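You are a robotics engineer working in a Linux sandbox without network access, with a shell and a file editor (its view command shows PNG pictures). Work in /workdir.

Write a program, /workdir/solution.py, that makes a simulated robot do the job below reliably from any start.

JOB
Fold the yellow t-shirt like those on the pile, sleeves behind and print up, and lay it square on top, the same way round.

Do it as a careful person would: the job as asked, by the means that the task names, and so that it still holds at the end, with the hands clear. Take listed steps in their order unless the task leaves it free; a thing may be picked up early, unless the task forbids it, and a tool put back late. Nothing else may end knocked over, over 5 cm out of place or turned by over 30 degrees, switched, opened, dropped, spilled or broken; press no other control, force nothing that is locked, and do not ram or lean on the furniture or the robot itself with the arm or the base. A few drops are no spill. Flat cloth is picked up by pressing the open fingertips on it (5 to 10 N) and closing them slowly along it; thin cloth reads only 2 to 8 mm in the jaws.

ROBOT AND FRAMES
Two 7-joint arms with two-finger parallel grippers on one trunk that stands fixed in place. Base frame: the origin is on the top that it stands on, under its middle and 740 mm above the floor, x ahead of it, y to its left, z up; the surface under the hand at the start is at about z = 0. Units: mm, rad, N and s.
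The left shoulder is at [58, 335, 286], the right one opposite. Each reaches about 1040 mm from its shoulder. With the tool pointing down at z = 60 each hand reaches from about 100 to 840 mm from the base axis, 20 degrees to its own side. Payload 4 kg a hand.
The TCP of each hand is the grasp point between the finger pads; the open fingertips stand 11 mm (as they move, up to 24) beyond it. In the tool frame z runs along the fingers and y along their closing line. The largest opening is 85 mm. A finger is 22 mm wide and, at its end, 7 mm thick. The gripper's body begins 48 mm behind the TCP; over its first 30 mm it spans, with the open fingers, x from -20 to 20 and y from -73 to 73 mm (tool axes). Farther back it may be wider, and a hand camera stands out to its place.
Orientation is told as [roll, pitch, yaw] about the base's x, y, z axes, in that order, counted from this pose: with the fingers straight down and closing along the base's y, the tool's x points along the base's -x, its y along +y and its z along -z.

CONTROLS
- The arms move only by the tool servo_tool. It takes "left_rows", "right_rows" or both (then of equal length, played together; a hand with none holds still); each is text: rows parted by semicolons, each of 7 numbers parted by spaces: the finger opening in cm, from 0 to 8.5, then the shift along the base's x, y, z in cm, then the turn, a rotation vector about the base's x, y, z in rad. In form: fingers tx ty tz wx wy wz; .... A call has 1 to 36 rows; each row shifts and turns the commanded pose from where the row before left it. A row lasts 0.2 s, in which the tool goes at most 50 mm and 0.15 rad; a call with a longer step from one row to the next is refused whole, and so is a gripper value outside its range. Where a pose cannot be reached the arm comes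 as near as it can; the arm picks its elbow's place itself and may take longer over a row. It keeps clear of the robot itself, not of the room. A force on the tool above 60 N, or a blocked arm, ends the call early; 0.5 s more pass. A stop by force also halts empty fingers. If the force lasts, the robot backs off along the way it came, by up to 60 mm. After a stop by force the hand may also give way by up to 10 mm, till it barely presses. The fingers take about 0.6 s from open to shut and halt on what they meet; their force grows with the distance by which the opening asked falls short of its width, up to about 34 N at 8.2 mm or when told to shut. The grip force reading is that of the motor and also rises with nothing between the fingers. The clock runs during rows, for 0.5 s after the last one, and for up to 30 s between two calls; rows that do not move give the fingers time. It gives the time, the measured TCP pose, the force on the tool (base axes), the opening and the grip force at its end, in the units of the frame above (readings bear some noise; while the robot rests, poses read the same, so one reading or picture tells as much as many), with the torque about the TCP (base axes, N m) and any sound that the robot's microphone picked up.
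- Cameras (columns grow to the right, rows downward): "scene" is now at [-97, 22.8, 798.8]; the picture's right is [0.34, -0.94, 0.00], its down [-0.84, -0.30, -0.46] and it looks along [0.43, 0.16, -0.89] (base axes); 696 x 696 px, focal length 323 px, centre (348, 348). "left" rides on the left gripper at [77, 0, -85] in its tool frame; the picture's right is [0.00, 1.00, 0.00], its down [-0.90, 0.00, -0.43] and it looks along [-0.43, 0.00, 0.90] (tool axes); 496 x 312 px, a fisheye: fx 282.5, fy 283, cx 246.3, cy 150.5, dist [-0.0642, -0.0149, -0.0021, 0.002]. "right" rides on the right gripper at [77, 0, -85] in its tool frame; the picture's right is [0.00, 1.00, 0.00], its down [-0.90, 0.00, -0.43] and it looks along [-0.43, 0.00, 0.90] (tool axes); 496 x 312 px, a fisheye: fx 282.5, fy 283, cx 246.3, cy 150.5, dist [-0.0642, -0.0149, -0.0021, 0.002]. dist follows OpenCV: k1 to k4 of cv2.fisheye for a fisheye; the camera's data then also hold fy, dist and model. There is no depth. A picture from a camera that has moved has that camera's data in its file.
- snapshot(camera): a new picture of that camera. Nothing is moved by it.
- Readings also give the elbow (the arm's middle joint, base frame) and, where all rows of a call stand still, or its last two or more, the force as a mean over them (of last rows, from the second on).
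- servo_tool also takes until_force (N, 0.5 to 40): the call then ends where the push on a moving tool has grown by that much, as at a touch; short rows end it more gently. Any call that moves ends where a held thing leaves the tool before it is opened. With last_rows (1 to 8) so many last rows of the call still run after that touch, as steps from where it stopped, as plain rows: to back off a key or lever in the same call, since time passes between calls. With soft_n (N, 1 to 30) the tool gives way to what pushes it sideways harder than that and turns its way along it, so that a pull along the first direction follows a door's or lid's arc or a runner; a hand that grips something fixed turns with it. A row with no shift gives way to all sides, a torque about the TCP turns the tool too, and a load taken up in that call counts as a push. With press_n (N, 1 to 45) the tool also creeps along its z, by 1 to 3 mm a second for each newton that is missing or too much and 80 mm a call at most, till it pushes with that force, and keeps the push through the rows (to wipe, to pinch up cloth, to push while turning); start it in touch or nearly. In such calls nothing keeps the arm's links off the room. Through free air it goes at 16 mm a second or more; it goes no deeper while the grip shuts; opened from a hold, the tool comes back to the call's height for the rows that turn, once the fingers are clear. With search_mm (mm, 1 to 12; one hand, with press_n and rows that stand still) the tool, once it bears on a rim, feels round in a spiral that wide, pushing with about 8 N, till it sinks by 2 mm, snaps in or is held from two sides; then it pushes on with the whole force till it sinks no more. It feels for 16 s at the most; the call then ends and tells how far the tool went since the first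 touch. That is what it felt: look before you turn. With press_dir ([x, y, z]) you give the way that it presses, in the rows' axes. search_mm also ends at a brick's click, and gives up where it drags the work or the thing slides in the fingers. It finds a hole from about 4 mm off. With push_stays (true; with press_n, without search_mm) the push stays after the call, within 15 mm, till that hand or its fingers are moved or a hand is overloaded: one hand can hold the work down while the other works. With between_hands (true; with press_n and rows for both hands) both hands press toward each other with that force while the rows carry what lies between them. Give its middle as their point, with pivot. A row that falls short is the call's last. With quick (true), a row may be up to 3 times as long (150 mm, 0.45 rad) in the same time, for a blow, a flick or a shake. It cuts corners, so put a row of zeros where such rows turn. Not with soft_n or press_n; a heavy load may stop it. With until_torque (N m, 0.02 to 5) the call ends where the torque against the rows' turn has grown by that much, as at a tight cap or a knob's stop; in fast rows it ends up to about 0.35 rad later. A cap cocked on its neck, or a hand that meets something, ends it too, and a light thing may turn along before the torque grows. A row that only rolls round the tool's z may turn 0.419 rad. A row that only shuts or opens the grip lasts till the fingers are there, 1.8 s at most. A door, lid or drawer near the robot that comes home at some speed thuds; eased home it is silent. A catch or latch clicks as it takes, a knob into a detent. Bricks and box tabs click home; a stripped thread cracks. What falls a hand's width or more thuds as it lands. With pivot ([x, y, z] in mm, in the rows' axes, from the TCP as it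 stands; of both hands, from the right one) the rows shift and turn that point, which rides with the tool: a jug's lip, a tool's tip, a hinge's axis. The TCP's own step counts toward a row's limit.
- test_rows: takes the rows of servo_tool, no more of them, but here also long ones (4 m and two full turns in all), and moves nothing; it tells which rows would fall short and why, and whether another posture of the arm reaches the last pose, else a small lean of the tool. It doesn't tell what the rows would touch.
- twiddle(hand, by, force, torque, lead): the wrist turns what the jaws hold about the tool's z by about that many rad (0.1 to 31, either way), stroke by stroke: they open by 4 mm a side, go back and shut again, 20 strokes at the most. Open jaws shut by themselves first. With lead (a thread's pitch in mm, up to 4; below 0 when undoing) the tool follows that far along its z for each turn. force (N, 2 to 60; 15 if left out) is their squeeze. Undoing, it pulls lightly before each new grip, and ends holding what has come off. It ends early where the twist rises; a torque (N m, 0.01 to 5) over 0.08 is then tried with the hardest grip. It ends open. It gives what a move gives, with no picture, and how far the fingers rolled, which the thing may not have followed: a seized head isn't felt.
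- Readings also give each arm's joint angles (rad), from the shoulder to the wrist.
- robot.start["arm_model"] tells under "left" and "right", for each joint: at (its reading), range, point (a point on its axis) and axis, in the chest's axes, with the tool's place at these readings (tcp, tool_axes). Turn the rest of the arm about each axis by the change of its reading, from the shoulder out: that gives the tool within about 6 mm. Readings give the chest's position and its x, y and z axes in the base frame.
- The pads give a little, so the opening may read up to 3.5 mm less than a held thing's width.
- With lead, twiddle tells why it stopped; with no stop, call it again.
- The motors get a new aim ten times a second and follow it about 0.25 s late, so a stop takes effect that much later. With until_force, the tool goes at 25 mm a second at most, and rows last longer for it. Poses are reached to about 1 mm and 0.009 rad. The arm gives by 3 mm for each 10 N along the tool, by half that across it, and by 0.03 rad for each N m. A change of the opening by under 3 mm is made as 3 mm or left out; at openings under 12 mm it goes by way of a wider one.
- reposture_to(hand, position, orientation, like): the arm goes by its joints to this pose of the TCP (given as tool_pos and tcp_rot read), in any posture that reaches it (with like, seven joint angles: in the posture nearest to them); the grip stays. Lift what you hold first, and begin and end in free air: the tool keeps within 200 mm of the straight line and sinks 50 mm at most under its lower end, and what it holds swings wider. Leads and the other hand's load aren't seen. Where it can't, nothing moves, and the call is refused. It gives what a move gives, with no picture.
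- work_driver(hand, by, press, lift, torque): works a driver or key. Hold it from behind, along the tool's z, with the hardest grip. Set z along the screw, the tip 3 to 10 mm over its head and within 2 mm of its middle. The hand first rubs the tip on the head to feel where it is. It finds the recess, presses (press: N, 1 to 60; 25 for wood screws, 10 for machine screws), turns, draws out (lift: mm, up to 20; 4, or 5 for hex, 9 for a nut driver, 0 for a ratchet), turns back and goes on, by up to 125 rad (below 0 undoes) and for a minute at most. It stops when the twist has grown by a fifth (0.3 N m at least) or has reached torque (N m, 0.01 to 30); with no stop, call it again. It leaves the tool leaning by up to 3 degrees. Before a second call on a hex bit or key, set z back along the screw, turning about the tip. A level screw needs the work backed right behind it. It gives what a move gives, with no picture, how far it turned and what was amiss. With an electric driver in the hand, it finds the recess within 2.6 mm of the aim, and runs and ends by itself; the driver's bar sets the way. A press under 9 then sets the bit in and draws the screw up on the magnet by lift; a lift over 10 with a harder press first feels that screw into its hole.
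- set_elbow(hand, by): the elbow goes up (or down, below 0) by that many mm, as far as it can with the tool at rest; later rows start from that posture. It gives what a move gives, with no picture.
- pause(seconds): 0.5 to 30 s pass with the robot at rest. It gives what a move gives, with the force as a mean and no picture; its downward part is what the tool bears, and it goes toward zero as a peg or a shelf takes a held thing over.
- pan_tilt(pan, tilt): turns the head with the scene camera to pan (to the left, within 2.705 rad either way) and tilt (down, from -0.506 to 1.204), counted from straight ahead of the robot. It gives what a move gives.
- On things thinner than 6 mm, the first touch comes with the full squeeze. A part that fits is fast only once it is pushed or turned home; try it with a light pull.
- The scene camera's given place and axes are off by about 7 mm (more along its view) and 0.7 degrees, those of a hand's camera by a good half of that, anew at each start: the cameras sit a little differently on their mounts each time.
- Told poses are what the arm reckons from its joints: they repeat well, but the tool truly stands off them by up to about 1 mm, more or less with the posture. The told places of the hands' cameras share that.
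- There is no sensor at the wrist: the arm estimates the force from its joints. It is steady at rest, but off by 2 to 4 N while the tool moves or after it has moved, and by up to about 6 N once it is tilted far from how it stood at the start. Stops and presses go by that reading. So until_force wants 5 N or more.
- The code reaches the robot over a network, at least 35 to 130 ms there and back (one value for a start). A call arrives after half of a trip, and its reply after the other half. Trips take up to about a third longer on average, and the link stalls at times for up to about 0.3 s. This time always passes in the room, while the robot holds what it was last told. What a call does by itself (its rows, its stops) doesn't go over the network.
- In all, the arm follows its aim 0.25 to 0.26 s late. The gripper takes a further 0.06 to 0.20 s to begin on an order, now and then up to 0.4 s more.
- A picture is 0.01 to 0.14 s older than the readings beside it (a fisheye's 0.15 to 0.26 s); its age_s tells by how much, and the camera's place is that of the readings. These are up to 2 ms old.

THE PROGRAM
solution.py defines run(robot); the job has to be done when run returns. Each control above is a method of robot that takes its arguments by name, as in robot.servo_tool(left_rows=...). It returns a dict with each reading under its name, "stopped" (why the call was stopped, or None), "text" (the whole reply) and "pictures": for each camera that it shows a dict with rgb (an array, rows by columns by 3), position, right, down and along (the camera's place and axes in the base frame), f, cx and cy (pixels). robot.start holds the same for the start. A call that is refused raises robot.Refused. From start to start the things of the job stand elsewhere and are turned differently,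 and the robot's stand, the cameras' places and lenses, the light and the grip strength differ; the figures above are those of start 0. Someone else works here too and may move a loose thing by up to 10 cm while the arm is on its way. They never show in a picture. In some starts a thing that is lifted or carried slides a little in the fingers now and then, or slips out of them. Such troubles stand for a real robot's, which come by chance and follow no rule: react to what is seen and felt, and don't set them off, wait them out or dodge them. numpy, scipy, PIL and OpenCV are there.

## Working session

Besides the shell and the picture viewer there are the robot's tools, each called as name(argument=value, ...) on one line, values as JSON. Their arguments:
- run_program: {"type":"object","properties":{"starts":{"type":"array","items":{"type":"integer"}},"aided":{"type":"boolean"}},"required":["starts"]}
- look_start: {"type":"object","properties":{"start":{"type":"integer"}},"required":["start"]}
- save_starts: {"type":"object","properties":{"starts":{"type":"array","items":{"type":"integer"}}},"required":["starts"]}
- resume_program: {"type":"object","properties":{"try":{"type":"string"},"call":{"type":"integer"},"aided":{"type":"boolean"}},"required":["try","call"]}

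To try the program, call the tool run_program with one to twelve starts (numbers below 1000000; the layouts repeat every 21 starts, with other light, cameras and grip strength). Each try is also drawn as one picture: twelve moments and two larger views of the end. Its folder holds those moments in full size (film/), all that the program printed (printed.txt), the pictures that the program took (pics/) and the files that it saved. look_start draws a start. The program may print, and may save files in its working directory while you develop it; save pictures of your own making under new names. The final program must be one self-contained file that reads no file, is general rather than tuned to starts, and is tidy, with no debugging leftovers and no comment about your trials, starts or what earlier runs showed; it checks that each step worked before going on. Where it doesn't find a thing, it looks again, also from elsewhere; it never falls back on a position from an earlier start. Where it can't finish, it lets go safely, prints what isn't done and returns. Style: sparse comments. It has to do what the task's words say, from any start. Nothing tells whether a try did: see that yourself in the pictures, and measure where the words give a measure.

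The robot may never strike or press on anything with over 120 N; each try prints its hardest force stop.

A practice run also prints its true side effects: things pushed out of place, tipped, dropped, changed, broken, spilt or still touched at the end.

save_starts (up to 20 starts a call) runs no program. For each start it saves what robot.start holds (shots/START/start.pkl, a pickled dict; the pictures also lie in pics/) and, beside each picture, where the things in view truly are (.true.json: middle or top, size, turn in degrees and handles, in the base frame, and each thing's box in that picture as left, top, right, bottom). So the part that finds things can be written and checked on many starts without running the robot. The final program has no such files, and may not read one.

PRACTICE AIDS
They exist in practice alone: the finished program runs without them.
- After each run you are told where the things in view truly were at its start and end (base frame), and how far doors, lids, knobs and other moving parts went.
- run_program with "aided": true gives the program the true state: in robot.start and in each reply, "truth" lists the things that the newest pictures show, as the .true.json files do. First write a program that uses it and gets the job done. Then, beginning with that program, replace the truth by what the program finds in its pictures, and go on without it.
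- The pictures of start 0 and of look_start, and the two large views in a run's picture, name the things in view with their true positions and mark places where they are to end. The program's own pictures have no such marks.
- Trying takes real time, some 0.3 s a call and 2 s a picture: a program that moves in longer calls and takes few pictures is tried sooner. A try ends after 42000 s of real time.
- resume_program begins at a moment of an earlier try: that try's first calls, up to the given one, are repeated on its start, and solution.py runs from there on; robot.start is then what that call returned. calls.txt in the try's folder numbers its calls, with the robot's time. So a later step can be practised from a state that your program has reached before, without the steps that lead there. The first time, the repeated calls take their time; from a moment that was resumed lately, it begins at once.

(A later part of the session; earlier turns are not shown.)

```bash
cd /workdir && cat src/e_job.py
```

```text
# ---------------------------------------------------------------- the job

class Job:
    def __init__(self, robot):
        self.arms = Arms(robot)
        self.scenes = [self.arms.picture("scene", robot.start)]
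        self.scene_shift = np.zeros(3)
        self.room = Room(self.scenes)
        self.arms.settle_in(self.room)
        self.layout = None
        self.random = np.random.default_rng(0)
        self.round = self.hem_tries = 0
        self.let_go_at, self.spoilt = [], []

    # ------------------------------------------------------------ looking

    def scene(self):
        picture = self.arms.picture("scene")
        return dict(picture, position=picture["position"] + self.scene_shift)

    def viewpoints(self, points, lacking, need, height, taken):
        """Hand poses that show the most of these points, best first."""
        options = []
        aim = points.mean(0)
        for hand in HANDS:
            x, y, turn, lean = grid(np.arange(-280, 281, 70), np.arange(-280, 281, 70),
                                    np.arange(-1.2, 1.3, 0.6), np.arange(-0.25, 1, 0.25)).T
            tips = aim + np.c_[x, y]
            out = azimuth(hand, tips)
            poses = np.c_[lifted(tips, height - 115), out + turn, way(out) * lean[:, None], np.full(len(x), 85)]
            balls = arm_balls(hand, poses)
            cost = self.room.pose_cost(hand, poses, balls) + clash_cost(
                balls, arm_balls(OTHER[hand], self.arms.home[OTHER[hand]]), BALL_RADII)
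            poses, cost = poses[cost < 3], cost[cost < 3]
            axes, mount = np.stack(tool_axes(poses), 1)[:, None], self.arms.mount[hand]
            camera = dict(mount, **{name: mount[name] @ axes for name in ("right", "down", "along")},
                          position=poses[:, None, :3] + mount["position"] @ axes)
            spots = lifted(points, 10)
            shown = sharpness(camera, spots) * in_sight(camera, *project(camera, spots))
            gain = ((shown > need * 1.1) + 0.4 * np.minimum(shown / need, 1.6)) @ lacking / lacking.sum()
            score = gain - 0.04 * cost - 0.05 * np.abs(poses[:, 3] - azimuth(hand, poses))
            for earlier_hand, earlier in taken:
                score -= 0.25 / len(taken) * (np.minimum(np.abs(poses[:, 3] - earlier[3]), 1)
                                              if earlier_hand == hand else 1.2)
                score -= (earlier_hand == hand) * (norm(poses[:, :2] - earlier[:2]) < 50)
            options += [(score[i], hand, poses[i]) for i in np.argsort(-score)[:3]]
        return [option[1:] for option in sorted(options, key=lambda option: -option[0])]

    def survey(self, wanted, z, height, most=5):
        """A top view in which the hands' cameras show the places that wanted(view) asks for."""
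        view = TopView(self.room.low, self.room.high, z, 1.25)
        view.behind_pile = np.zeros(view.quality.shape, bool)

        def add(camera, weight):
            fresh = view.add(camera, weight)
            if self.room.pile is not None:
                foot, eye = self.room.pile_outline(9), camera["position"]
                top = eye[:2] + (foot - eye[:2]) * (eye[2] - z) / (eye[2] - self.room.pile_top)
                view.behind_pile[fresh] = view.hull([*foot, *top])[fresh]

        self.arms.go_home()
        add(self.scene(), 0.2)
        need, taken = 170 / height, []
        while len(taken) < most:
            points = wanted(view)
            points = points[::1 + len(points) // 250]
            quality = view.read(view.quality, points)
            lacking = (quality < need * 0.9) + 3 * (quality < 0.01)
            if lacking.mean() < 0.04:
                break
            for hand, goal in self.viewpoints(points[lacking > 0], lacking[lacking > 0], need, height, taken):
                if taken and taken[-1][0] != hand:
                    self.arms.go_home()
                if not self.arms.move({hand: goal}, 20):
                    break
            else:
                break
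            taken.append((hand, goal))
            add(self.arms.picture(hand), 1)
        self.arms.go_home()
        return view

    def table_points(self, view):
        points = view.xy[::32, ::32].reshape(-1, 2)
        return points[self.room.beyond_edge(points).max(-1) < 0]

    def shirt_mask(self, view):
        cloth = view.garments() & ~view.behind_pile
        cloth = cv2.morphologyEx(cloth.astype(np.uint8), cv2.MORPH_OPEN, disc(4 / view.step))
        parts = pieces(cloth & (self.room.beyond_edge(view.xy).max(-1) < 60), 5000 / view.step ** 2)
        return ndimage.binary_fill_holes(parts[0]) if parts else None

    def see_shirt(self, height, z=4.0):
        def wanted(view):
            mask = self.shirt_mask(view)
            if mask is None:
                return self.table_points(view)
            points = view.xy[::14, ::14][(view.grown(mask, 20) & ~view.behind_pile)[::14, ::14]]
            posts = np.array([MAST[0, :2], *(shoulder[:2] for shoulder in SHOULDER.values())])
            return points[norm(points[:, None] - posts).min(1) > 72]

        view = self.survey(wanted, z, height, 4)
        mask = self.shirt_mask(view)
        if mask is None:
            raise Setback("the shirt is not in sight")
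        return Cloth(view, mask)

    def see_pile(self):
        """Finds the pile, or finds it anew in case it was moved."""
        known = self.room.pile

        def packs(view):
            return [pack for pack in find_packs(view) if pack[0] > 0.35
                    and (known is None or norm(pack[1].origin - known.origin) < 160)]

        def wanted(view):
            frame = next((pack[1] for pack in packs(view)), known)
            if frame is None:
                yellow = view.grown(view.yellow(), 40)[::16, ::16]
                return np.vstack([view.xy[::16, ::16][yellow], self.table_points(view)[::3]])
            return frame.world(grid(np.arange(-105, 106, 30), np.arange(-90, 161, 25)))

        view = self.survey(wanted, 2 * PACK_HEIGHT, 370, 3 if known else 6)
        found = packs(view)
        if found:
            self.room.note_pile(found[0][1], 2 * PACK_HEIGHT)
        return view if found else None

    def watch_pile(self):
        """Looks closely at the pile unless the scene camera shows it where it was."""
        place = self.room.pile.origin
        view = TopView(place - 260, place + 260, self.room.pile_top, 2)
        view.add(self.scene())
        if not any(norm(frame.origin - place) < 14 for _, frame, _ in find_packs(view)):
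            self.see_pile()

    def take_bearings(self):
        """Finds the pile, and charts the room again with the scene camera set right by the hands' cameras."""
        close = self.see_pile() or self.see_pile()
        if close is None:
            raise Stuck("no pile of folded shirts is in sight")
        self.scenes.append(self.scene())
        far = TopView(self.room.low, self.room.high, close.z, close.step)
        for picture in self.scenes:
            far.add(picture)
        weight = ((close.quality > 0.2) & (far.quality > 0))[::2, ::2].astype(np.float32)
        near_yellow, far_yellow = (view.yellow()[::2, ::2].astype(np.float32) * 2 - 1 for view in (close, far))
        fits = cv2.matchTemplate(far_yellow * (far.quality > 0)[::2, ::2], (near_yellow * weight)[16:-16, 16:-16], cv2.TM_CCORR)
        self.scene_shift[:2] = (16 - np.array(cv2.minMaxLoc(fits)[3])) * 2 * close.step
        room = Room([dict(picture, position=picture["position"] + self.scene_shift) for picture in self.scenes])
        room.note_pile(self.room.pile, self.room.pile_top)
        self.room, self.layout = room, Layout(room)
        self.arms.settle_in(room)

    # ------------------------------------------------------------ spreading

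    def act(self, groups):
        """Carries out the best errand of the first group that has one within reach."""
        self.arms.go_home()
        for errands in groups:
            paths, errand = choose_plan(self.arms, errands)
            if paths is not None:
                self.let_go_at = [route[-4][:2] for _, route in errand.values()]
                return carry_out(self.arms, paths)
        raise Setback("the hands cannot get at the shirt")

    def lay_options(self, grips, length, future, sides=None):
        """Ways to lift the cloth by these grips and draw it out, as (cost, grips by hand, sides, spot)."""
        options = []
        half = norm(grips[0].at - grips[-1].at) / 2
        for hands in itertools.permutations(HANDS, len(grips)):
            held = dict(zip(hands, grips))
            pick = (self.layout.pair_cost(held["left"].at, held["right"].at) if len(grips) == 2
                    else self.layout.hand_cost(hands[0], grips[0].at))
            for signs in [sides] if sides else [(1, -1), (-1, 1)][:len(grips)]:
                placed = dict(zip(hands, signs))
                cost = pick + future + self.layout.lay_cost(placed, half, length)
                options += [(c, held, placed, spot) for c, spot in self.layout.best_spots(cost, 3)]
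        return sorted(options, key=lambda option: option[0])[:6]

    def hauls(self, cloth, options, length):
        for cost, held, sides, spot in options:
            if cost < 150:
                bar = np.mean([grip.at for grip in held.values()], 0)
                yield cost, haul_errand(held, sides, (bar + cloth.centre) / 2, spot, length)

    def both_ways(self, a, b):
        """Cost for places that are to be pinched next, with either hand at either of them."""
        ways = self.layout.either_way([a], [b])
        return self.layout.pinch_cost(a, b) + ways.min(0) + 0.6 * np.minimum(ways.max(0), 15)

    def tosses(self, cloth):
        """Groups of errands that open the shirt up by two of its corners, or else by one."""
        layout, f, rim = self.layout, self.layout.spots, cloth.rim
        grips = {i: Grip(rim[i], cloth.out[i], 26) for i in cloth.corners}
        merit = {i: cloth.slimness(i, 120) - 0.002 * layout.pinch_cost(grip.at)
                 + self.random.normal() * 0.02 * max(self.round - 3, 0) for i, grip in grips.items()}
        old = {i: any(norm(rim[i] - place) < 70 for place in self.let_go_at) for i in grips}
        tip = {i: merit[i] + cloth.slimness(i, 60) for i in grips}
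        pairs = [(norm(rim[a] - rim[b]) / 125 + tip[a] + tip[b] - 4 * (old[a] and old[b]), a, b)
                 for a, b in itertools.combinations(grips, 2) if norm(rim[a] - rim[b]) > 310]
        for _, a, b in sorted(pairs, reverse=True)[:3]:
            half = norm(rim[a] - rim[b]) / 2
            future = (layout.cloth_cost(f, [(half, -25), (165, 320), (-165, 320), (-half, -25)])
                      + self.both_ways(f(-140, 285), f(140, 285)))
            yield self.hauls(cloth, self.lay_options([grips[a], grips[b]], 340, future), 340)
        future = (layout.cloth_cost(f, [(35, -30), (115, 260), (70, 450), (-70, 450), (-115, 260), (-35, -30)])
                  + layout.pinch_cost(f(0, -10), f(0, 430))
                  + sum(layout.either_way([f(0, 0)], [f(u, 410)]).min(0) for u in (-50, 50)))
        for i in sorted(grips, key=lambda i: 0.5 * old[i] - merit[i] - norm(rim[i] - cloth.centre) / 600)[:5]:
            yield self.hauls(cloth, self.lay_options([grips[i]], 450, future), 450)

    def hem_lays(self, cloth, hem, width):
        """Groups of errands that lay the shirt flat and face down for folding, or else let the hands change sides."""
        layout, f, length = self.layout, self.layout.spots, LENGTH - 24
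        grips = [Grip(hem(u, cloth.reach(hem, u=u, side=-1)), -hem.v, 26, skew=0.3)
                 for u in np.array([1, -1]) * (width / 2 - 16)]
        half = norm(grips[0].at - grips[1].at) / 2
        lying, again = layout.cloth_cost(f, OUTLINE - (0, 20)), self.both_ways(f(-half, 0), f(half, 0))
        future = lying + layout.folding_cost(Frame(f(0, -20), f.angle)) + 0.3 * again
        for spoilt in self.spoilt:
            future = future + 40 * ((norm(f.origin - spoilt.origin) < 60) & (np.abs(wrap(f.angle - spoilt.angle)) < 0.4))
        options = self.lay_options(grips, length, future, (-1, 1) if cloth.face_up else (1, -1))
        ideal = min((future + layout.lay_cost(dict(zip(HANDS, signs)), half, length)).min()
                    for signs in ((1, -1), (-1, 1)))
        self.hem_tries += 1
        if options[0][0] < 1.3 * ideal + 16:
            yield self.hauls(cloth, options, length)
        yield self.hauls(cloth, self.lay_options(grips, length, lying + 2 * again), length)

    def spread(self, cloth):
        """The shirt's frame if it is ready for folding; else takes a step toward that."""
        hem = cloth.hem()
        frame = hem and cloth.flat_frame(hem[0])
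        if frame:
            self.hem_tries = 0
            if not cloth.face_up and self.can_fold(cloth, frame):
                return frame
        if hem and self.hem_tries < 3:
            return self.act(itertools.chain(self.hem_lays(cloth, *hem), self.tosses(cloth)))
        self.hem_tries = 0
        return self.act(self.tosses(cloth))

    # ------------------------------------------------------------ folding

    def folds(self, moves, z):
        """Errands that take each (grip, end) over with one hand."""
        errands = []
        for hands in itertools.permutations(HANDS):
            errand = {hand: (grip, fold_route(grip, end, z)) for hand, (grip, end) in zip(hands, moves)}
            errands.append((self.layout.pair_cost(errand["left"][0].at, errand["right"][0].at), errand))
        return sorted(errands, key=lambda errand: errand[0])

    def side_folds(self, cloth, frame, side):
        moves = []
        for v in (cloth.reach(frame, u=side * 135, side=-1) + 20, 305):
            grip = Grip(frame(cloth.reach(frame, v=v, side=side), v), frame.u * side, skew=0.3)
            moves.append((grip, frame(2 * side * FOLD_LINE - frame.local(grip.at)[0], v)))
        return self.folds(moves, 10)

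    def half_folds(self, cloth, frame):
        moves = []
        for side in (-1, 1):
            u = cloth.reach(frame, v=45, side=side) - side * 20
            grip = Grip(frame(u, cloth.reach(frame, u=u, side=-1)), -frame.v, skew=0.3)
            moves.append((grip, frame(u, HEM_GOAL)))
        return self.folds(moves, 16)

    def stackings(self, packet, frame):
        """Errands that take the packet by its fold, turn it over and draw it onto the pile."""
        pile, floor = self.room.pile, self.room.pile_top
        low, high = np.median(packet.sides(frame, (265, 285, 305)), 1)
        middle, half = (low + high) / 2, (high - low) / 2 - 22
        fold = np.median(packet.ends(frame, middle)[0])
        grips = [Grip(frame(u, packet.reach(frame, u=u, side=-1)), -frame.v, skew=0.3) for u in (middle - half, middle + half)]
        length = LENGTH - fold + 16
        target = Frame(pile(0, (PACK_FOLD + PACK_TOP - length) / 2 + 24), pile.angle)
        errands = []
        for hands in itertools.permutations(HANDS):
            held, sides = dict(zip(hands, grips)), dict(zip(hands, (1, -1)))
            cost = (self.layout.pair_cost(held["left"].at, held["right"].at)
                    + self.layout.pair_cost(*(target(sides[hand] * half, 0) for hand in HANDS)))
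            errands.append((cost, haul_errand(held, sides, frame(middle, 390), target, length - 18, floor, 14, 26)))
        return sorted(errands, key=lambda errand: errand[0])

    def can_fold(self, cloth, frame):
        """Whether the hands can do all that is to follow with the shirt lying here."""
        def strip(low):
            corners = [(-PACK_HALF_WIDTH, low), (PACK_HALF_WIDTH, low), (PACK_HALF_WIDTH, 420), (-PACK_HALF_WIDTH, 420)]
            return Cloth(cloth.view, cloth.view.polygon(frame.world(corners)))

        steps = [self.side_folds(cloth, frame, -1), self.side_folds(cloth, frame, 1),
                 self.half_folds(strip(0), frame), self.stackings(strip(HALF_FOLD), frame)]
        if all(choose_plan(self.arms, errands, 60, 90)[0] is not None for errands in steps):
            return True
        self.spoilt.append(Frame(frame(0, 20), frame.angle))
        return False

    def fold(self, cloth, frame):
        """Folds the sides and then the lower half onto the back; returns the packet and its frame."""
        spans = {-1: HALF_WIDTH, 1: HALF_WIDTH}
        for side in (-1, 1):
            self.act([self.side_folds(cloth, frame, side)])
            spans[side] = PACK_HALF_WIDTH
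            cloth = self.see_shirt(450)
            frame, _ = cloth.fit(frame, outline_marks(spans[-1], spans[1]))
            crease = side * cloth.sides(frame, range(40, 390, 40))[int(side > 0)]
            if np.abs(crease - PACK_HALF_WIDTH).max() > 20:
                raise Setback("a side did not fold straight")
        self.act([self.half_folds(cloth, frame)])
        packet = self.see_shirt(400, 10)
        if np.abs(packet.ends(frame)[0] - HALF_FOLD).max() > 22:
            raise Setback("the lower half did not fold straight")
        return packet, frame

    # ------------------------------------------------------------ stacking

    def faults(self, before):
        """By how much the shirt on the pile is out of place and how far any of it sticks out, and its frame."""
        pile = self.room.pile
        around = pile.world(grid(np.arange(-120, 121, 30), np.arange(-100, 171, 30)))
        view = self.survey(lambda _: around, self.room.pile_top + 14, 380, 3)
        packs = [pack for pack in find_packs(view) if norm(pack[1].origin - pile.origin) < 120]
        if not packs:
            return np.inf, np.inf, None
        own = packs[0][1]
        rim = Cloth(view, view.footprint(own.origin)).rim
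        uv = own.local(rim[before.read(before.distance(before.footprint(pile.origin)), rim) > 5])
        beyond = np.abs(uv - (0, 28)) - (PACK_HALF_WIDTH, 114)
        corners = own.world([(u, v) for u in (-90, 90) for v in (-86, 138)])
        astray = np.abs(np.abs(pile.local(corners) - (0, 36)) - (90, 112)).max()
        return astray, beyond.max(initial=0), own

    def take_off(self, place):
        """Takes the shirt from the pile back to the table."""
        layout, f, pile = self.layout, self.layout.spots, self.room.pile
        future = layout.cloth_cost(f, [(35, -30), (115, 260), (70, 450), (-70, 450), (-115, 260), (-35, -30)])
        grips = [Grip(place(u, v), place.v, 0, self.room.pile_top) for u, v in ((60, 110), (-60, 110), (0, 40))]
        self.act(((cost, haul_errand(held, sides, pile(0, 36), spot, 450))
                  for cost, held, sides, spot in self.lay_options([grip], 450, future)) for grip in grips)

    def stack(self, packet, frame):
        """Lays the packet on the pile; returns whether it lies there neatly."""
        before = self.see_pile()
        if before is None:
            raise Setback("the pile is not in sight")
        self.on_pile = True
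        self.act([self.stackings(packet, frame)])
        astray, sticking_out, _ = self.faults(before)
        return astray < 20 and sticking_out < 14

    def do(self):
        self.take_bearings()
        trouble = "the shirt would not lie flat"
        for self.round in range(ROUNDS):
            try:
                self.watch_pile()
                cloth = self.see_shirt(420)
                frame = self.spread(cloth)
                if frame is not None:
                    self.stack(*self.fold(cloth, frame))
                    return
            except Setback as setback:
                trouble = str(setback)
                self.arms.let_go()
        raise Stuck(trouble)


ROUNDS = 14


def run(robot):
    job = None
    try:
        job = Job(robot)
        job.do()
    except (Stuck, robot.Refused) as reason:
        if job is not None:
            job.arms.let_go()
        print(f"The shirt is not folded and on the pile: {reason}")
```

```bash
cd /workdir && ls dev && cat dev/spy.py && cat build.sh && cat dev/res.py dev/x1.py dev/x2.py
```

```text
e1.py
e2.py
e3.py
e4.py
e5.py
e6.py
e7.py
ik_an.py
ik_fit.py
join.py
lib0.py
lib1.py
mock.py
pinches.py
res.py
show.py
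sim.py
simall.sh
snaps.py
spy.py
sum.py
t_mask.py
t_room.py
tail.py
x1.py
x2.py
x_ik.py


# ======== dev only
import os, re, time, pickle, traceback
LOG=open('log.txt','w',buffering=1); T0=time.time(); S={'n':0,'truth':None,'k':0,'t':0}
np.set_printoptions(precision=1,suppress=True,linewidth=200)
def log(*a): print(*a,file=LOG)
def variant(): return int(re.search(r'start(\d+)',os.getcwd()).group(1))//21
class Spy:
    def __init__(s,r): s.r=r; s.start=r.start; s.Refused=r.Refused; s.arms=None; s.note(r.start)
    def note(s,o):
        for t in o.get('truth') or []:
            if 'souvenir' in t['name']: S['truth']=t
            elif 'folded' in t['name'] and t['centre'][2]>20: S['pile']=t
    def __getattr__(s,n):
        def f(**k):
            try: o=getattr(s.r,n)(**k)
            except s.Refused as e: log('  REFUSED',n,str(e)[:200]); raise
            S['n']+=1; s.note(o)
            if n=='test_rows':
                if 'fall short' in o['text']: log(f"  [{S['n']}] test:",re.sub(r'row \d+(, \d+)+','rows',o['text'])[:300].replace('\n',' / '))
            elif n=='reposture_to': log(f"  [{S['n']}] repos {k['hand']} q3 {s.arms.joints(k['hand'])[2]:.2f} -> {o[k['hand']+'_joint angles'][2]:.2f}",o['stopped'] or '')
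            elif n=='servo_tool':
                S['t']=o['time']; d=''
                if s.arms:
                    s.arms.reading=o
                    for h in HANDS:
                        if h+'_rows' in k:
                            p=s.arms.pose(h); e=norm(arm_balls(h,p)[ELBOW]-o[h+'_elbow'])
                            d+=f" {h[0]}:{p[:3].round().astype(int)} y{p[3]-azimuth(h,p):.1f} q7 {o[h+'_joint angles'][6]:.1f} l{p[4:6]} el{e:.0f} w{o[h+'_width']} F{norm(np.array(o[h+'_wrist_force'])):.0f}"
                rows=max(v.count(';')+1 for a,v in k.items() if a.endswith('_rows'))
                log(f"  [{S['n']}] t={o['time']} ({time.time()-T0:.0f}) {rows}{'q' if k.get('quick') else 'p' if k.get('press_n') else ''}"+d,('STOPPED '+str(o['stopped'])) if o['stopped'] else '')
            return o
        return f
def wrap_(owner,name,before=None,after=None):
    f=getattr(owner,name) if not isinstance(owner,dict) else owner[name]
    def g(*a,**k):
        if before: before(*a,**k)
        t=time.process_time()
        try: r=f(*a,**k)
        except (Setback,Stuck) as e:
            if not getattr(e,'told',0): log('!!',name,type(e).__name__,e); e.told=1
            raise
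        S['cpu']=time.process_time()-t
        if after: after(r,*a,**k)
        return r
    if isinstance(owner,dict): owner[name]=g
    else: setattr(owner,name,g)
def keep(view,name,centre,mask=None):
    S['k']+=1; c=view.pixel(centre).astype(int); R=280
    lo=np.maximum(c-R,0); sl=np.s_[lo[1]:lo[1]+2*R,lo[0]:lo[0]+2*R]
    S['last']=f"{S['k']:02d}_{name}"
    S['rec']=dict(rgb=view.rgb[sl],quality=view.quality[sl].astype('f2'),mask=None if mask is None else mask[sl],low=view.low+lo*view.step,step=view.step,z=view.z,truth=S['truth'],pile=S.get('pile'),call=S['n'],marks=[])
    save()
def save(): pickle.dump(S['rec'],open(S['last']+'.pkl','wb'))
def saw_shirt(c,job,*a):
    keep(c.view,'shirt',c.centre,c.mask); t=S['truth']
    log(f"SHIRT {S['last']} call {S['n']} t={S['t']} centre {c.centre} area {c.mask.sum()*c.view.step**2/1000:.0f} up {c.face_up}",*( [np.array(t[k]).astype(int).tolist() for k in('own_corners','neck')]+[t['top_z']] if t else []))
def saw_pile(v,job):
    if v is None: return log('PILE not found')
    p=job.room.pile; t=S.get('pile'); m=find_packs(v)[0]
    if job.layout is None: keep(v,'pile',p.origin)
    log(f"PILE {p(0,36)} {np.degrees(p.angle):.1f} match {m[0]:.2f} r {m[2]:.1f}",*([ 'off',p.local(np.array(t['centre'][:2])),round(np.degrees(wrap(np.radians(t['yaw']+90)-p.angle)),1)] if t else []))
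def planned(r,arms,*a,**k):
    if r[0] is None: return log('PLAN none')
    log(f"PLAN call {S['n']} cpu {S['cpu']:.1f}",*[f"{h[0]} {g.at} -> {rt[-5][:2]} maxlean {norm(r[0][h][:,4:6]).max():.2f} pinchlean {r[0][h][r[0][h][:,STAGE]==PINCH][0,4:6]}" for h,(g,rt) in r[1].items()],'costs',np.array(S.pop('costs',[])))
    if 'rec' in S and not S.get('dry'): S['rec']['marks']+=[(h,g.at,g.out,rt[-5][:2]) for h,(g,rt) in r[1].items()]; save()
G=globals()
wrap_(Job,'see_shirt',after=saw_shirt); wrap_(Job,'see_pile',after=saw_pile); wrap_(G,'choose_plan',after=planned)
wrap_(G,'choose_plan',before=lambda *a,**k:S.update(costs=[]))
wrap_(Arms,'joined',after=lambda r,*a:S.setdefault('costs',[]).append(r[0]))
wrap_(Job,'take_bearings',after=lambda r,j:log('ROOM',j.room.edges,j.room.open*1,'shift',j.scene_shift,'home',*[h[:2] for h in j.arms.home.values()],f"cpu {S['cpu']:.1f}"))
wrap_(Job,'hauls',before=lambda j,c,o,l:log('==',{450:'t1',340:'t2'}.get(l,'hem'),'call',S['n'],'\nLAY',*[f"{x[0]:.1f}:{x[3].origin.round()}@{np.degrees(wrap(x[3].angle)):.0f}" for x in o[:3]]))
for n_ in('can_fold','fold','side_folds','half_folds','stackings'): wrap_(Job,n_,before=lambda *a,n_=n_,**k:log('==',n_,'call',S['n']))
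wrap_(Job,'can_fold',before=lambda *a:S.update(dry=1),after=lambda r,*a:(S.update(dry=0),log('==','YES' if r else 'NO')))
wrap_(Cloth,'fit',after=lambda r,*a:log('  fit',r[0].origin,f"{np.degrees(r[0].angle):.1f} miss {r[1].min():.0f}..{r[1].max():.0f}"))
_init=Arms.__init__
def _i(s,r): _init(s,r); r.arms=s
Arms.__init__=_i
def last_look(job):
    p=job.room.pile
    v=job.survey(lambda v:p.world(grid(np.arange(-120,121,30),np.arange(-100,171,30))),56,380,3); keep(v,'end',p(0,36))
    S['rec']['frame']=(p.origin,p.angle); save(); log('END',S['truth'])
wrap_(Job,'survey',after=lambda v,*a,**k:S.update(view=v))
def judged(r,job,before):
    p=job.room.pile; v=S['view']; keep(v,'end',p(0,36),v.footprint(p.origin)); S['rec']['frame']=(p.origin,p.angle); S['rec']['before']=before.xy[before.footprint(p.origin)][::1]; save()
    t=S['truth']; q=S.get('pile'); d=''
    if t and q:
        f=Frame(q['centre'][:2],np.radians(q['yaw']+90)); loc=lambda k:f.local(np.array(t[k])[...,:2]).round().astype(int).tolist()
        d=f"box {loc('corners')} own {loc('own_corners')} neck {loc('neck')} top {t['top_z']}"
    log(f"== RESULT {S['last']} astray {r[0]:.0f} out {r[1]:.0f}",*([p.local(r[2].origin),round(np.degrees(wrap(r[2].angle-p.angle)),1)] if r[2] else []),d)
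wrap_(Job,'faults',after=judged)
def too_long(*a):
    if time.time()-T0>LIMIT: raise Stuck('dev time limit')
LIMIT=4200
wrap_(Job,'watch_pile',before=too_long)
_run=run
def run(robot):
    try: _run(Spy(robot))
    except Exception as e: log(traceback.format_exc()); print('CRASH',repr(e)[:200])
    log('DONE t',S['t'],'real',round(time.time()-T0))
#!/bin/bash
# build.sh [final] : concatenates src/*.py (+ dev/spy.py and optional extra files) into solution.py
cd /workdir
if [ "$1" = final ]; then cat src/*.py > solution.py; else cat src/*.py dev/spy.py "$@" > solution.py; fi
python3 -m py_compile solution.py && wc -l solution.py

# ---- resume harness: RES=(start, pile centre xy, pile angle deg, scene shift)
def resumed_job(robot,start,pile,angle,shift):
    now=robot.start; st=pickle.load(open(f'/workdir/shots/{start}/start.pkl','rb'))
    robot.start=st; job=Job(robot); a=job.arms
    o=robot.pause(seconds=0.5); a.reading=o; a.opening={h:min(o[h+'_width'],85.) for h in HANDS}
    job.scene_shift[:2]=shift
    job.room=Room([dict(p,position=p['position']+job.scene_shift) for p in job.scenes])
    an=np.radians(angle); job.room.note_pile(Frame(np.array(pile)-36*way(an),an),42); job.layout=Layout(job.room); a.settle_in(job.room)
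    return job
SN={'k':0}
def snap(arms,tag,hands=HANDS):
    SN['k']+=1
    arms.robot.pause(seconds=0.5) if tag.endswith('+') else None
    for h in hands:
        p=arms.robot.snapshot(camera=h)['pictures'][h]; cv2.imwrite(f"s{SN['k']:02d}_{tag.strip('+')}_{h[0]}.png",p['rgb'][:,:,::-1])
def run(robot):
    try: experiment(Spy(robot))
    except Exception as e: log(traceback.format_exc()); print('CRASH',repr(e)[:200])
    log('DONE t',S['t'],'real',round(time.time()-T0))
def carry_out(arms, paths):
    def part(*stages):
        return {hand: path[1:][np.isin(path[1:, STAGE], stages)] for hand, path in paths.items()}
    arms.follow(part(APPROACH), quick=True); arms.follow(part(DOWN), slack=14)
    snap(arms,'down')
    rows = {}
    for hand, path in part(PINCH).items():
        shift = (path[-1, :2] - part(DOWN)[hand][-1, :2]) / 60
        rows[hand] = [[NIP_OPENING / 10, 0, 0, 0, 0, 0, 0]] * 4
        rows[hand] += [[NIP_OPENING / 10 * left, *shift, 0, 0, 0, 0] for left in np.linspace(1,0,7)[1:]]
    arms.play(rows, press_n=10, press_dir=[0, 0, -1]); snap(arms,'shut')
    c=part(CARRY); n=len(c['left'])
    arms.follow({h:p[:1] for h,p in c.items()}); snap(arms,'up'); 
    arms.follow({h:p[1:n//2+1] for h,p in c.items()}); snap(arms,'mid',['scene'])
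    arms.follow({h:p[n//2+1:] for h,p in c.items()}); snap(arms,'end')
    r=part(RELEASE)
    arms.follow({h:p[:1] for h,p in r.items()}); snap(arms,'open')
    arms.follow({h:p[1:] for h,p in r.items()}); snap(arms,'off')
    arms.follow(part(RETURN), quick=True); arms.go_home()
def release(xy, z, turn, out, lean=(0.0, 0.0)):
    if S.get('plain'):
        return [node(pose(xy, z + 2, turn, 30, lean), RELEASE, 3), node(pose(xy, z + 3, turn, 30, lean), RELEASE, 3),
            node(pose(xy, z + 10, turn, 30, lean), RELEASE, 1), node(pose(xy, z + 90, turn, 30), RELEASE)]
    return [node(pose(xy + out * 6, z + 2, turn, 24, lean), RELEASE, 3),
            node(pose(xy + out * 12, z + 3, turn, 24, lean), RELEASE, 3),
            node(pose(xy + out * 50, z + 6, turn, 24, lean), RELEASE, 1),
            node(pose(xy + out * 52, z + 90, turn, 24), RELEASE)]
def experiment(robot):
    job=resumed_job(robot,15,(285,518),177,(25,10))
    cloth=job.see_shirt(450); frame,_=cloth.fit(Frame((76.2,10),np.radians(-2.2)),outline_marks(92,92))
    moves=[]
    for side in (-1, 1):
        u = cloth.reach(frame, v=45, side=side) - side * 22
        grip = Grip(frame(u, cloth.reach(frame, u=u, side=-1)), -frame.v, skew=0.0)
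        moves.append((grip, frame(u, 418)))
    S['plain']=1; job.act([job.folds(moves,16)]); S['plain']=0
    packet=job.see_shirt(400,12)
    e=job.stackings(packet,frame); S['film']=0
    job.act([e]); last_look(job)
def carry_out(arms, paths):
    def part(*stages):
        return {hand: path[1:][np.isin(path[1:, STAGE], stages)] for hand, path in paths.items()}
    arms.follow(part(APPROACH), quick=True); arms.follow(part(DOWN), slack=14)
    snap(arms,'down')
    rows = {}
    for hand, path in part(PINCH).items():
        shift = (path[-1, :2] - part(DOWN)[hand][-1, :2]) / 60
        rows[hand] = [[NIP_OPENING / 10, 0, 0, 0, 0, 0, 0]] * 4
        rows[hand] += [[NIP_OPENING / 10 * left, *shift, 0, 0, 0, 0] for left in np.linspace(1,0,7)[1:]]
    arms.play(rows, press_n=10, press_dir=[0, 0, -1]); snap(arms,'shut')
    c=part(CARRY); n=len(c['left'])
    arms.follow({h:p[:1] for h,p in c.items()}); snap(arms,'up'); 
    cut=[1,4,n-4,n-2,n]
    for a,b in zip(cut,cut[1:]):
        if b>a: arms.follow({h:p[a:b] for h,p in c.items()}); snap(arms,'mid',['scene'])
    snap(arms,'end')
    r=part(RELEASE)
    arms.follow({h:p[:1] for h,p in r.items()}); snap(arms,'open')
    arms.follow({h:p[1:] for h,p in r.items()}); snap(arms,'off')
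    arms.follow(part(RETURN), quick=True); arms.go_home()
def release(xy, z, turn, out, lean=(0.0, 0.0)):
    if S.get('plain'):
        return [node(pose(xy, z + 2, turn, 30, lean), RELEASE, 3), node(pose(xy, z + 3, turn, 30, lean), RELEASE, 3),
            node(pose(xy, z + 10, turn, 30, lean), RELEASE, 1), node(pose(xy, z + 90, turn, 30), RELEASE)]
    return [node(pose(xy + out * 6, z + 2, turn, 24, lean), RELEASE, 3),
            node(pose(xy + out * 12, z + 3, turn, 24, lean), RELEASE, 3),
            node(pose(xy + out * 50, z + 6, turn, 24, lean), RELEASE, 1),
            node(pose(xy + out * 52, z + 90, turn, 24), RELEASE)]

def by_fold(job,packet,frame,target,floor,drag,depth=28):
    edges = [np.median([packet.reach(frame, v=v, side=side) for v in (240, 260, 280)]) for side in (1, -1)]
    middle, half = np.mean(edges), (edges[0] - edges[1]) / 2 - 22
    grips = [Grip(frame(u, packet.reach(frame, u=u,side=-1)), -frame.v, depth, skew=0.0) for u in (middle + half, middle - half)]
    length=436-np.mean([frame.local(g.at)[1] for g in grips])+20
    errands=[]
    for hands in itertools.permutations(HANDS):
        held, sides = dict(zip(hands, grips)), dict(zip(hands, (-1, 1)))
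        errands.append((0, haul_errand(held, sides, frame(middle, 400), target, length, floor, drag)))
    return errands
def experiment(robot):
    job=resumed_job(robot,15,(285,518),177,(25,10))
    frame=Frame((78.8,11.2),np.radians(-2.8))
    packet=job.see_shirt(400,12); pile=job.room.pile
    job.act([by_fold(job,packet,frame,Frame(pile(0,PACK_FOLD+15),pile.angle),42,d) for d in (25,10)])
    last_look(job)
```

```bash
cd /workdir && ls runs | tr '\n' ' ' && ls runs/018_start21 runs/018_start21/* | head -80
```

```text
002_start4 003_start25 003_start4 003_start46 003_start67 004_start25 004_start4 004_start46 004_start67 005_start25 005_start4 005_start46 006_start25 006_start4 006_start46 006_start67 007_start46 008_start25 009_start25 010_start25 011_start4 012_start0 012_start1 012_start12 012_start15 012_start16 012_start19 012_start2 012_start3 012_start4 012_start5 012_start7 012_start9 013_start15 013_start36 013_start57 013_start78 014_start0 014_start1 014_start12 014_start15 014_start16 014_start19 014_start2 014_start3 014_start4 014_start5 014_start7 014_start9 015_start15 016_start15 017_start8 018_start21 018_start22 018_start23 018_start24 018_start25 018_start26 018_start28 018_start30 018_start33 018_start36 018_start37 018_start40 runs/018_start21/01_pile.pkl
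runs/018_start21/02_shirt.pkl
runs/018_start21/03_shirt.pkl
runs/018_start21/04_shirt.pkl
runs/018_start21/05_shirt.pkl
runs/018_start21/06_shirt.pkl
runs/018_start21/07_shirt.pkl
runs/018_start21/08_shirt.pkl
runs/018_start21/09_end.pkl
runs/018_start21/calls.txt
runs/018_start21/film.png
runs/018_start21/log.txt
runs/018_start21/printed.txt
runs/018_start21/solution.py

runs/018_start21:
01_pile.pkl
02_shirt.pkl
03_shirt.pkl
04_shirt.pkl
05_shirt.pkl
06_shirt.pkl
07_shirt.pkl
08_shirt.pkl
09_end.pkl
calls.txt
film
film.png
log.txt
pics
printed.txt
solution.py

runs/018_start21/film:
00_0s.png
01_17s.png
02_29s.png
03_47s.png
04_72s.png
05_87s.png
06_111s.png
07_131s.png
08_154s.png
09_191s.png
10_213s.png
11_251s.png

runs/018_start21/pics:
000_left.json
000_left.png
000_right.json
000_right.png
000_scene.json
000_scene.png
004_scene.json
004_scene.png
006_left.json
006_left.png
008_scene.json
008_scene.png
009_scene.json
009_scene.png
010_scene.json
010_scene.png
012_left.json
012_left.png
024_scene.json
024_scene.png
025_scene.json
025_scene.png
027_right.json
027_right.png
042_scene.json
042_scene.png
043_scene.json
043_scene.png
045_left.json
045_left.png
048_left.json
048_left.png
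```

```bash
cd /workdir && grep -h RESULT runs/018*/log.txt; ls runs/018*/*_end.pkl; python3 dev/sum.py 018 300; cat dev/show.py
```

```text
== RESULT 09_end astray 16 out 28 [7.6 5.5] 3.5 box [[-108, 76], [78, 99], [92, -102], [-81, -118]] own [[41, 79], [-87, 55], [11, 22], [-34, 22]] neck [-22, 97] top 85.0
== RESULT 20_end astray 33 out 42 [ 7.8 -8. ] 8.5 box [[114, 75], [91, -118], [-77, -105], [-112, 97]] own [[93, 96], [-117, 89], [-1, 34], [73, 1]] neck [25, 84] top 73.0
== RESULT 09_end astray 21 out 39 [-5.7  8. ] 9.5 box [[-105, 95], [98, 101], [93, -104], [-93, -104]] own [[94, 86], [-112, 61], [-51, 25], [-6, 22]] neck [4, 107] top 75.0
== RESULT 13_end astray 21 out 40 [-17.  -10.3] 0.5 box [[-141, 68], [116, 83], [94, -107], [-104, -114]] own [[89, 90], [-132, 69], [12, -20], [-12, -4]] neck [-17, 94] top 76.0
== RESULT 21_end astray 21 out 35 [-7.8 -3.2] -4.5 box [[97, 83], [93, -102], [-103, -114], [-114, 89]] own [[89, 87], [-103, 89], [18, 6], [71, 7]] neck [-12, 94] top 79.0
== RESULT 13_end astray 35 out 33 [14.   6.3] 8.5 box [[95, 93], [98, -114], [-90, -107], [-87, 89]] own [[102, 78], [-93, 70], [-37, 42], [45, 11]] neck [6, 97] top 75.0
runs/018_start21/09_end.pkl
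runs/018_start22/20_end.pkl
runs/018_start24/09_end.pkl
runs/018_start26/13_end.pkl
runs/018_start33/21_end.pkl
runs/018_start40/13_end.pkl
21 #02t0 #03T1 #04H6 #05[FFGS0 1 45 2 ]|F0 #06F0 #07G6 #08S2  R:09_end astray 16 out 28  t 250.8 real 1615
22 #02t0 #03T0 #04T1 #05H7 #06H2 #07[FFGS0 1 10 14 ]|F0 #08F1 ee#09G10 eee#10S11 {[140](right hand): blocked (upper arm on something outside); }#11t0 #12T0 #13T0 #14H4 e#15H8 #16[FFGS1 0 5 38 ]|F1 #17F1 #18G5 #19S4  R:20_end astray 33 out 42  t 702.4 real 4158
23 #02t0 #03T1 #04T1 #05H11 #06H4 e#07[FFGS0 1 12 1 ]|F0 #08F1 #09G11 eee<the pinch came up empty>#10T10 e#11T1 #12H66 #13H13 eee#14H12 eee#15T2 #16T0 #17H6 eee t 696.5 real 3841
24 #02t0 #03T1 #04H10 e#05[FFGS2 2 2 11 ]|F2 #06F2 #07G2 #08S8  R:09_end astray 21 out 39  t 290.3 real 1805
25 #02t0 #03T3 #04T0 #05H9 #06[FFGS2 2 4 x NO]H5 #07[FFGS1 1 1 x NO]H11 eee#08[FFGS1 1 1 x NO]H8 eee#09[FFGS1 1 1 x NO]H5 ee#10H9 #11[FFGS1 1 3 x NO]H6 #12[FFGS1 0 3 x NO]H2 #13[FFGS0 0 4 x NO]H5 #14[FFGS1 1 2 4 ]|F1 #15F1 #16<a side did not fold straight>#17T2  t 718.8 real 3712
26 #02t0 #03T1 eee#04T1 e#05T4 #06T2 e#07H2 e#08H5 #09[FFGS2 2 4 1 ]|F2 #10F2 e#11G4 #12S1  R:13_end astray 21 out 40  t 400.0 real 3316
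28 #02t0 e#03T0 #04T1 #05H4 ee#06[FFGS0 0 13 10 ]|F0 #07<a side did not fold straight>#08T3 #09T1 e{[121](right hand): the held thing left the tool; the commande}#10T4 e#11T2 e#12T1 ee{[173](right hand): the held thing left the tool; the commande}#13T1 #14T3 #15H4 #16H9 eee t 590.2 real 3458
30 #02t0 #03T0 #04T7 #05T8 e#06T3 #07H8 #08H2 #09[FFGS2 1 6 7 ]|F2 #10F1 #11<a side did not fold straight>#12T0 #13T1 #14T1 #15H8 #16H2 #17[FFGS0 1 5 7 ]|F0 #18F1 #19<a side did not fold straight> t 690.3 real 3672
33 #02t3 e#03T7 #04H4 ee#05[FFGS1 0 48 1 ]|F1 #06F1 #07G8 eee<the pinch came up empty>#08T2 e#09T1 e#10H0 #11H3 #12H5 #13T2 e#14T2 #15H2 e#16H6 ee#17[FFGS1 0 40 1 ]|F1 #18F0 #19G6 #20S0  R:21_end astray 21 out 35  t 731.2 real 4184
36 #02t2 e#03T7 #04T3 #05H2 #06H5 #07[FFGS0 6 1 x NO]H2 #08H1 #09H2 #10T3 eee#11H5 #12[FFGS0 1 11 2 ]|F0 #13F1 #14G12 eee<the pinch came up empty>#15T2 #16T1 #17T6  t 686.5 real 3720
37 #02t0 #03T0 #04T1 #05H5 #06H4 #07H9 #08[FFGS1 0 8 13 ]|F1 #09F0 #10<a side did not fold straight>#11T0 #12T1 e#13H10 #14H61 #15H4 #16T3 e#17T1  t 659.6 real 3566
40 #02t0 #03T4 e#04T2 #05T2 e#06H3 #07H2 #08H3 #09[FFGS1 1 4 5 ]|F1 #10F1 #11G1 #12S9  R:13_end astray 35 out 33  t 538.0 real 2996
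# show.py scale cols files... -> v/a.png (x up, y left); truth: red=hem corners, cyan=sleeve tips, white=neck; grips green(left)/magenta(right)
import sys,pickle,cv2,numpy as np
sc=float(sys.argv[1]);cols=int(sys.argv[2]);ims=[]
for f in sys.argv[3:]:
    r=pickle.load(open(f,'rb'));im=np.zeros((560,560,3),'u1');a=r['rgb'][:,:,::-1];im[:a.shape[0],:a.shape[1]]=a
    px=lambda p:tuple(int(v) for v in np.round((np.array(p[:2])-r['low'])/r['step']))
    t=r['truth']
    if t and 'end' not in f:
        for k,p in enumerate(t['own_corners']+[t['neck']]): cv2.circle(im,px(p),5,[(0,0,255),(0,0,255),(255,255,0),(255,255,0),(255,255,255)][k],2)
    for h,at,out,end in r['marks']: cv2.line(im,px(at),px(at+out*38),(0,255,0) if h=='left' else (255,0,255),3)
    if 'frame' in r:
        o,an=r['frame'];v=np.array([np.cos(an),np.sin(an)]);u=np.array([-v[1],v[0]])
        cv2.polylines(im,[np.array([px(o+u*a+v*b) for a,b in((-92,-74),(92,-74),(92,146),(-92,146))])],True,(255,255,255),1)
    im=np.ascontiguousarray(im.transpose(1,0,2)[::-1,::-1])
    if sc<0: im=np.ascontiguousarray(im[130:430,130:430])
    im=cv2.resize(im,None,fx=abs(sc),fy=abs(sc),interpolation=cv2.INTER_AREA if abs(sc)<1 else cv2.INTER_CUBIC)
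    cv2.putText(im,f.split('start')[1][:-4].replace('_shirt',''),(3,14),0,.5,(255,255,255),1);ims.append(im)
while len(ims)%cols: ims.append(ims[0]*0)
cv2.imwrite('/workdir/v/a.png',np.vstack([np.hstack(ims[i:i+cols]) for i in range(0,len(ims),cols)]))
```

```bash
cd /workdir && python3 dev/show.py -1.2 3 runs/018*/*_end.pkl
```

```text
(no output)
```

View /workdir/v/a.png

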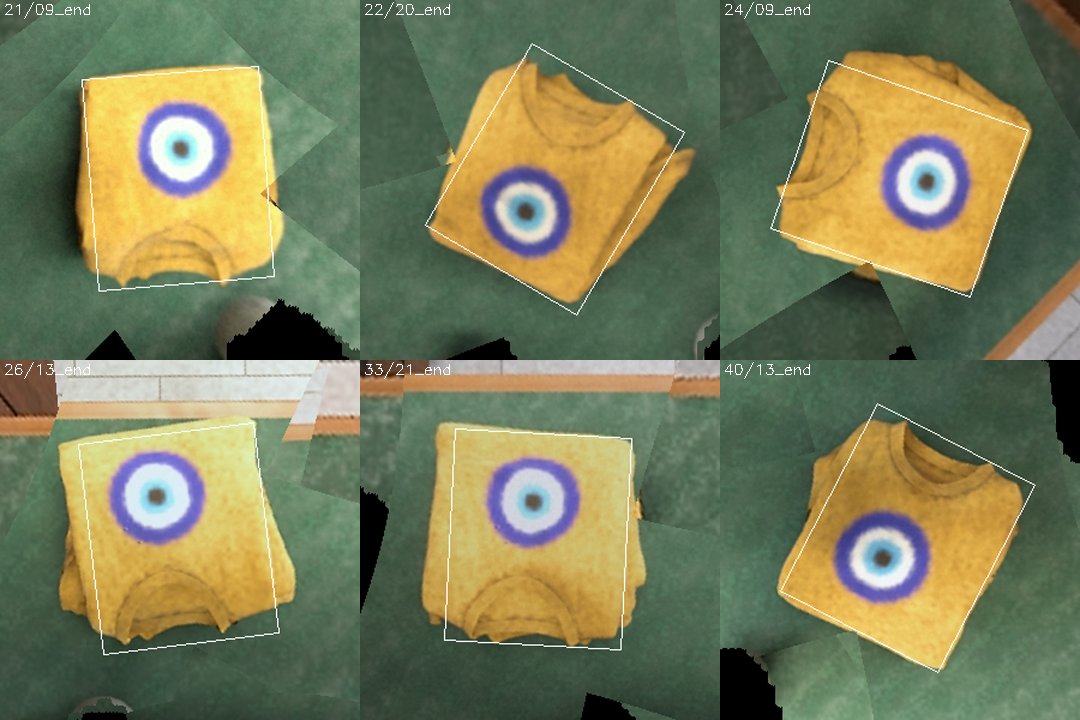

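```bash
cd /workdir && python3 - <<'E'
import json,glob
for f in sorted(glob.glob('start0/pics/*.true.json'))[:1] or sorted(glob.glob('shots/0/pics/*scene*.true.json'))[:1]:
    for t in json.load(open(f)) if isinstance(json.load(open(f)),list) else json.load(open(f)).get('things',[]):
        print(t)
E
ls shots/0/pics
```

```text
{'name': 'yellow souvenir t-shirt', 'centre': [248.0, 100.0, 26.0], 'corners': [[173.0, 212.0, 7.0], [189.0, 2.0, 8.0], [348.0, 40.0, 5.0], [327.0, 162.0, 31.0]], 'top_z': 73.0, 'own_corners': [[232.0, 111.0, 1.0], [252.0, 47.0, 1.0], [264.0, 7.0, 5.0], [201.0, 187.0, 1.0]], 'lies_open': 0.24, 'neck': [221.0, -12.0, 1.0], 'box': [314, 326, 416, 395]}
{'name': 'folded yellow t-shirt', 'centre': [257.0, 441.0, 31.0], 'size': [189.0, 229.0, 21.0], 'yaw': 99.0, 'tilt': 0, 'foot_top_z': [21.0, 42.0], 'box': [216, 283, 289, 356]}
{'name': 'folded yellow t-shirt', 'centre': [255.0, 444.0, 10.0], 'size': [189.0, 229.0, 21.0], 'yaw': 96.0, 'tilt': 0, 'foot_top_z': [-2.0, 22.0], 'box': [254, 296, 289, 357]}
000_left.json
000_left.png
000_left.true.json
000_right.json
000_right.png
000_right.true.json
000_scene.json
000_scene.png
000_scene.true.json
```

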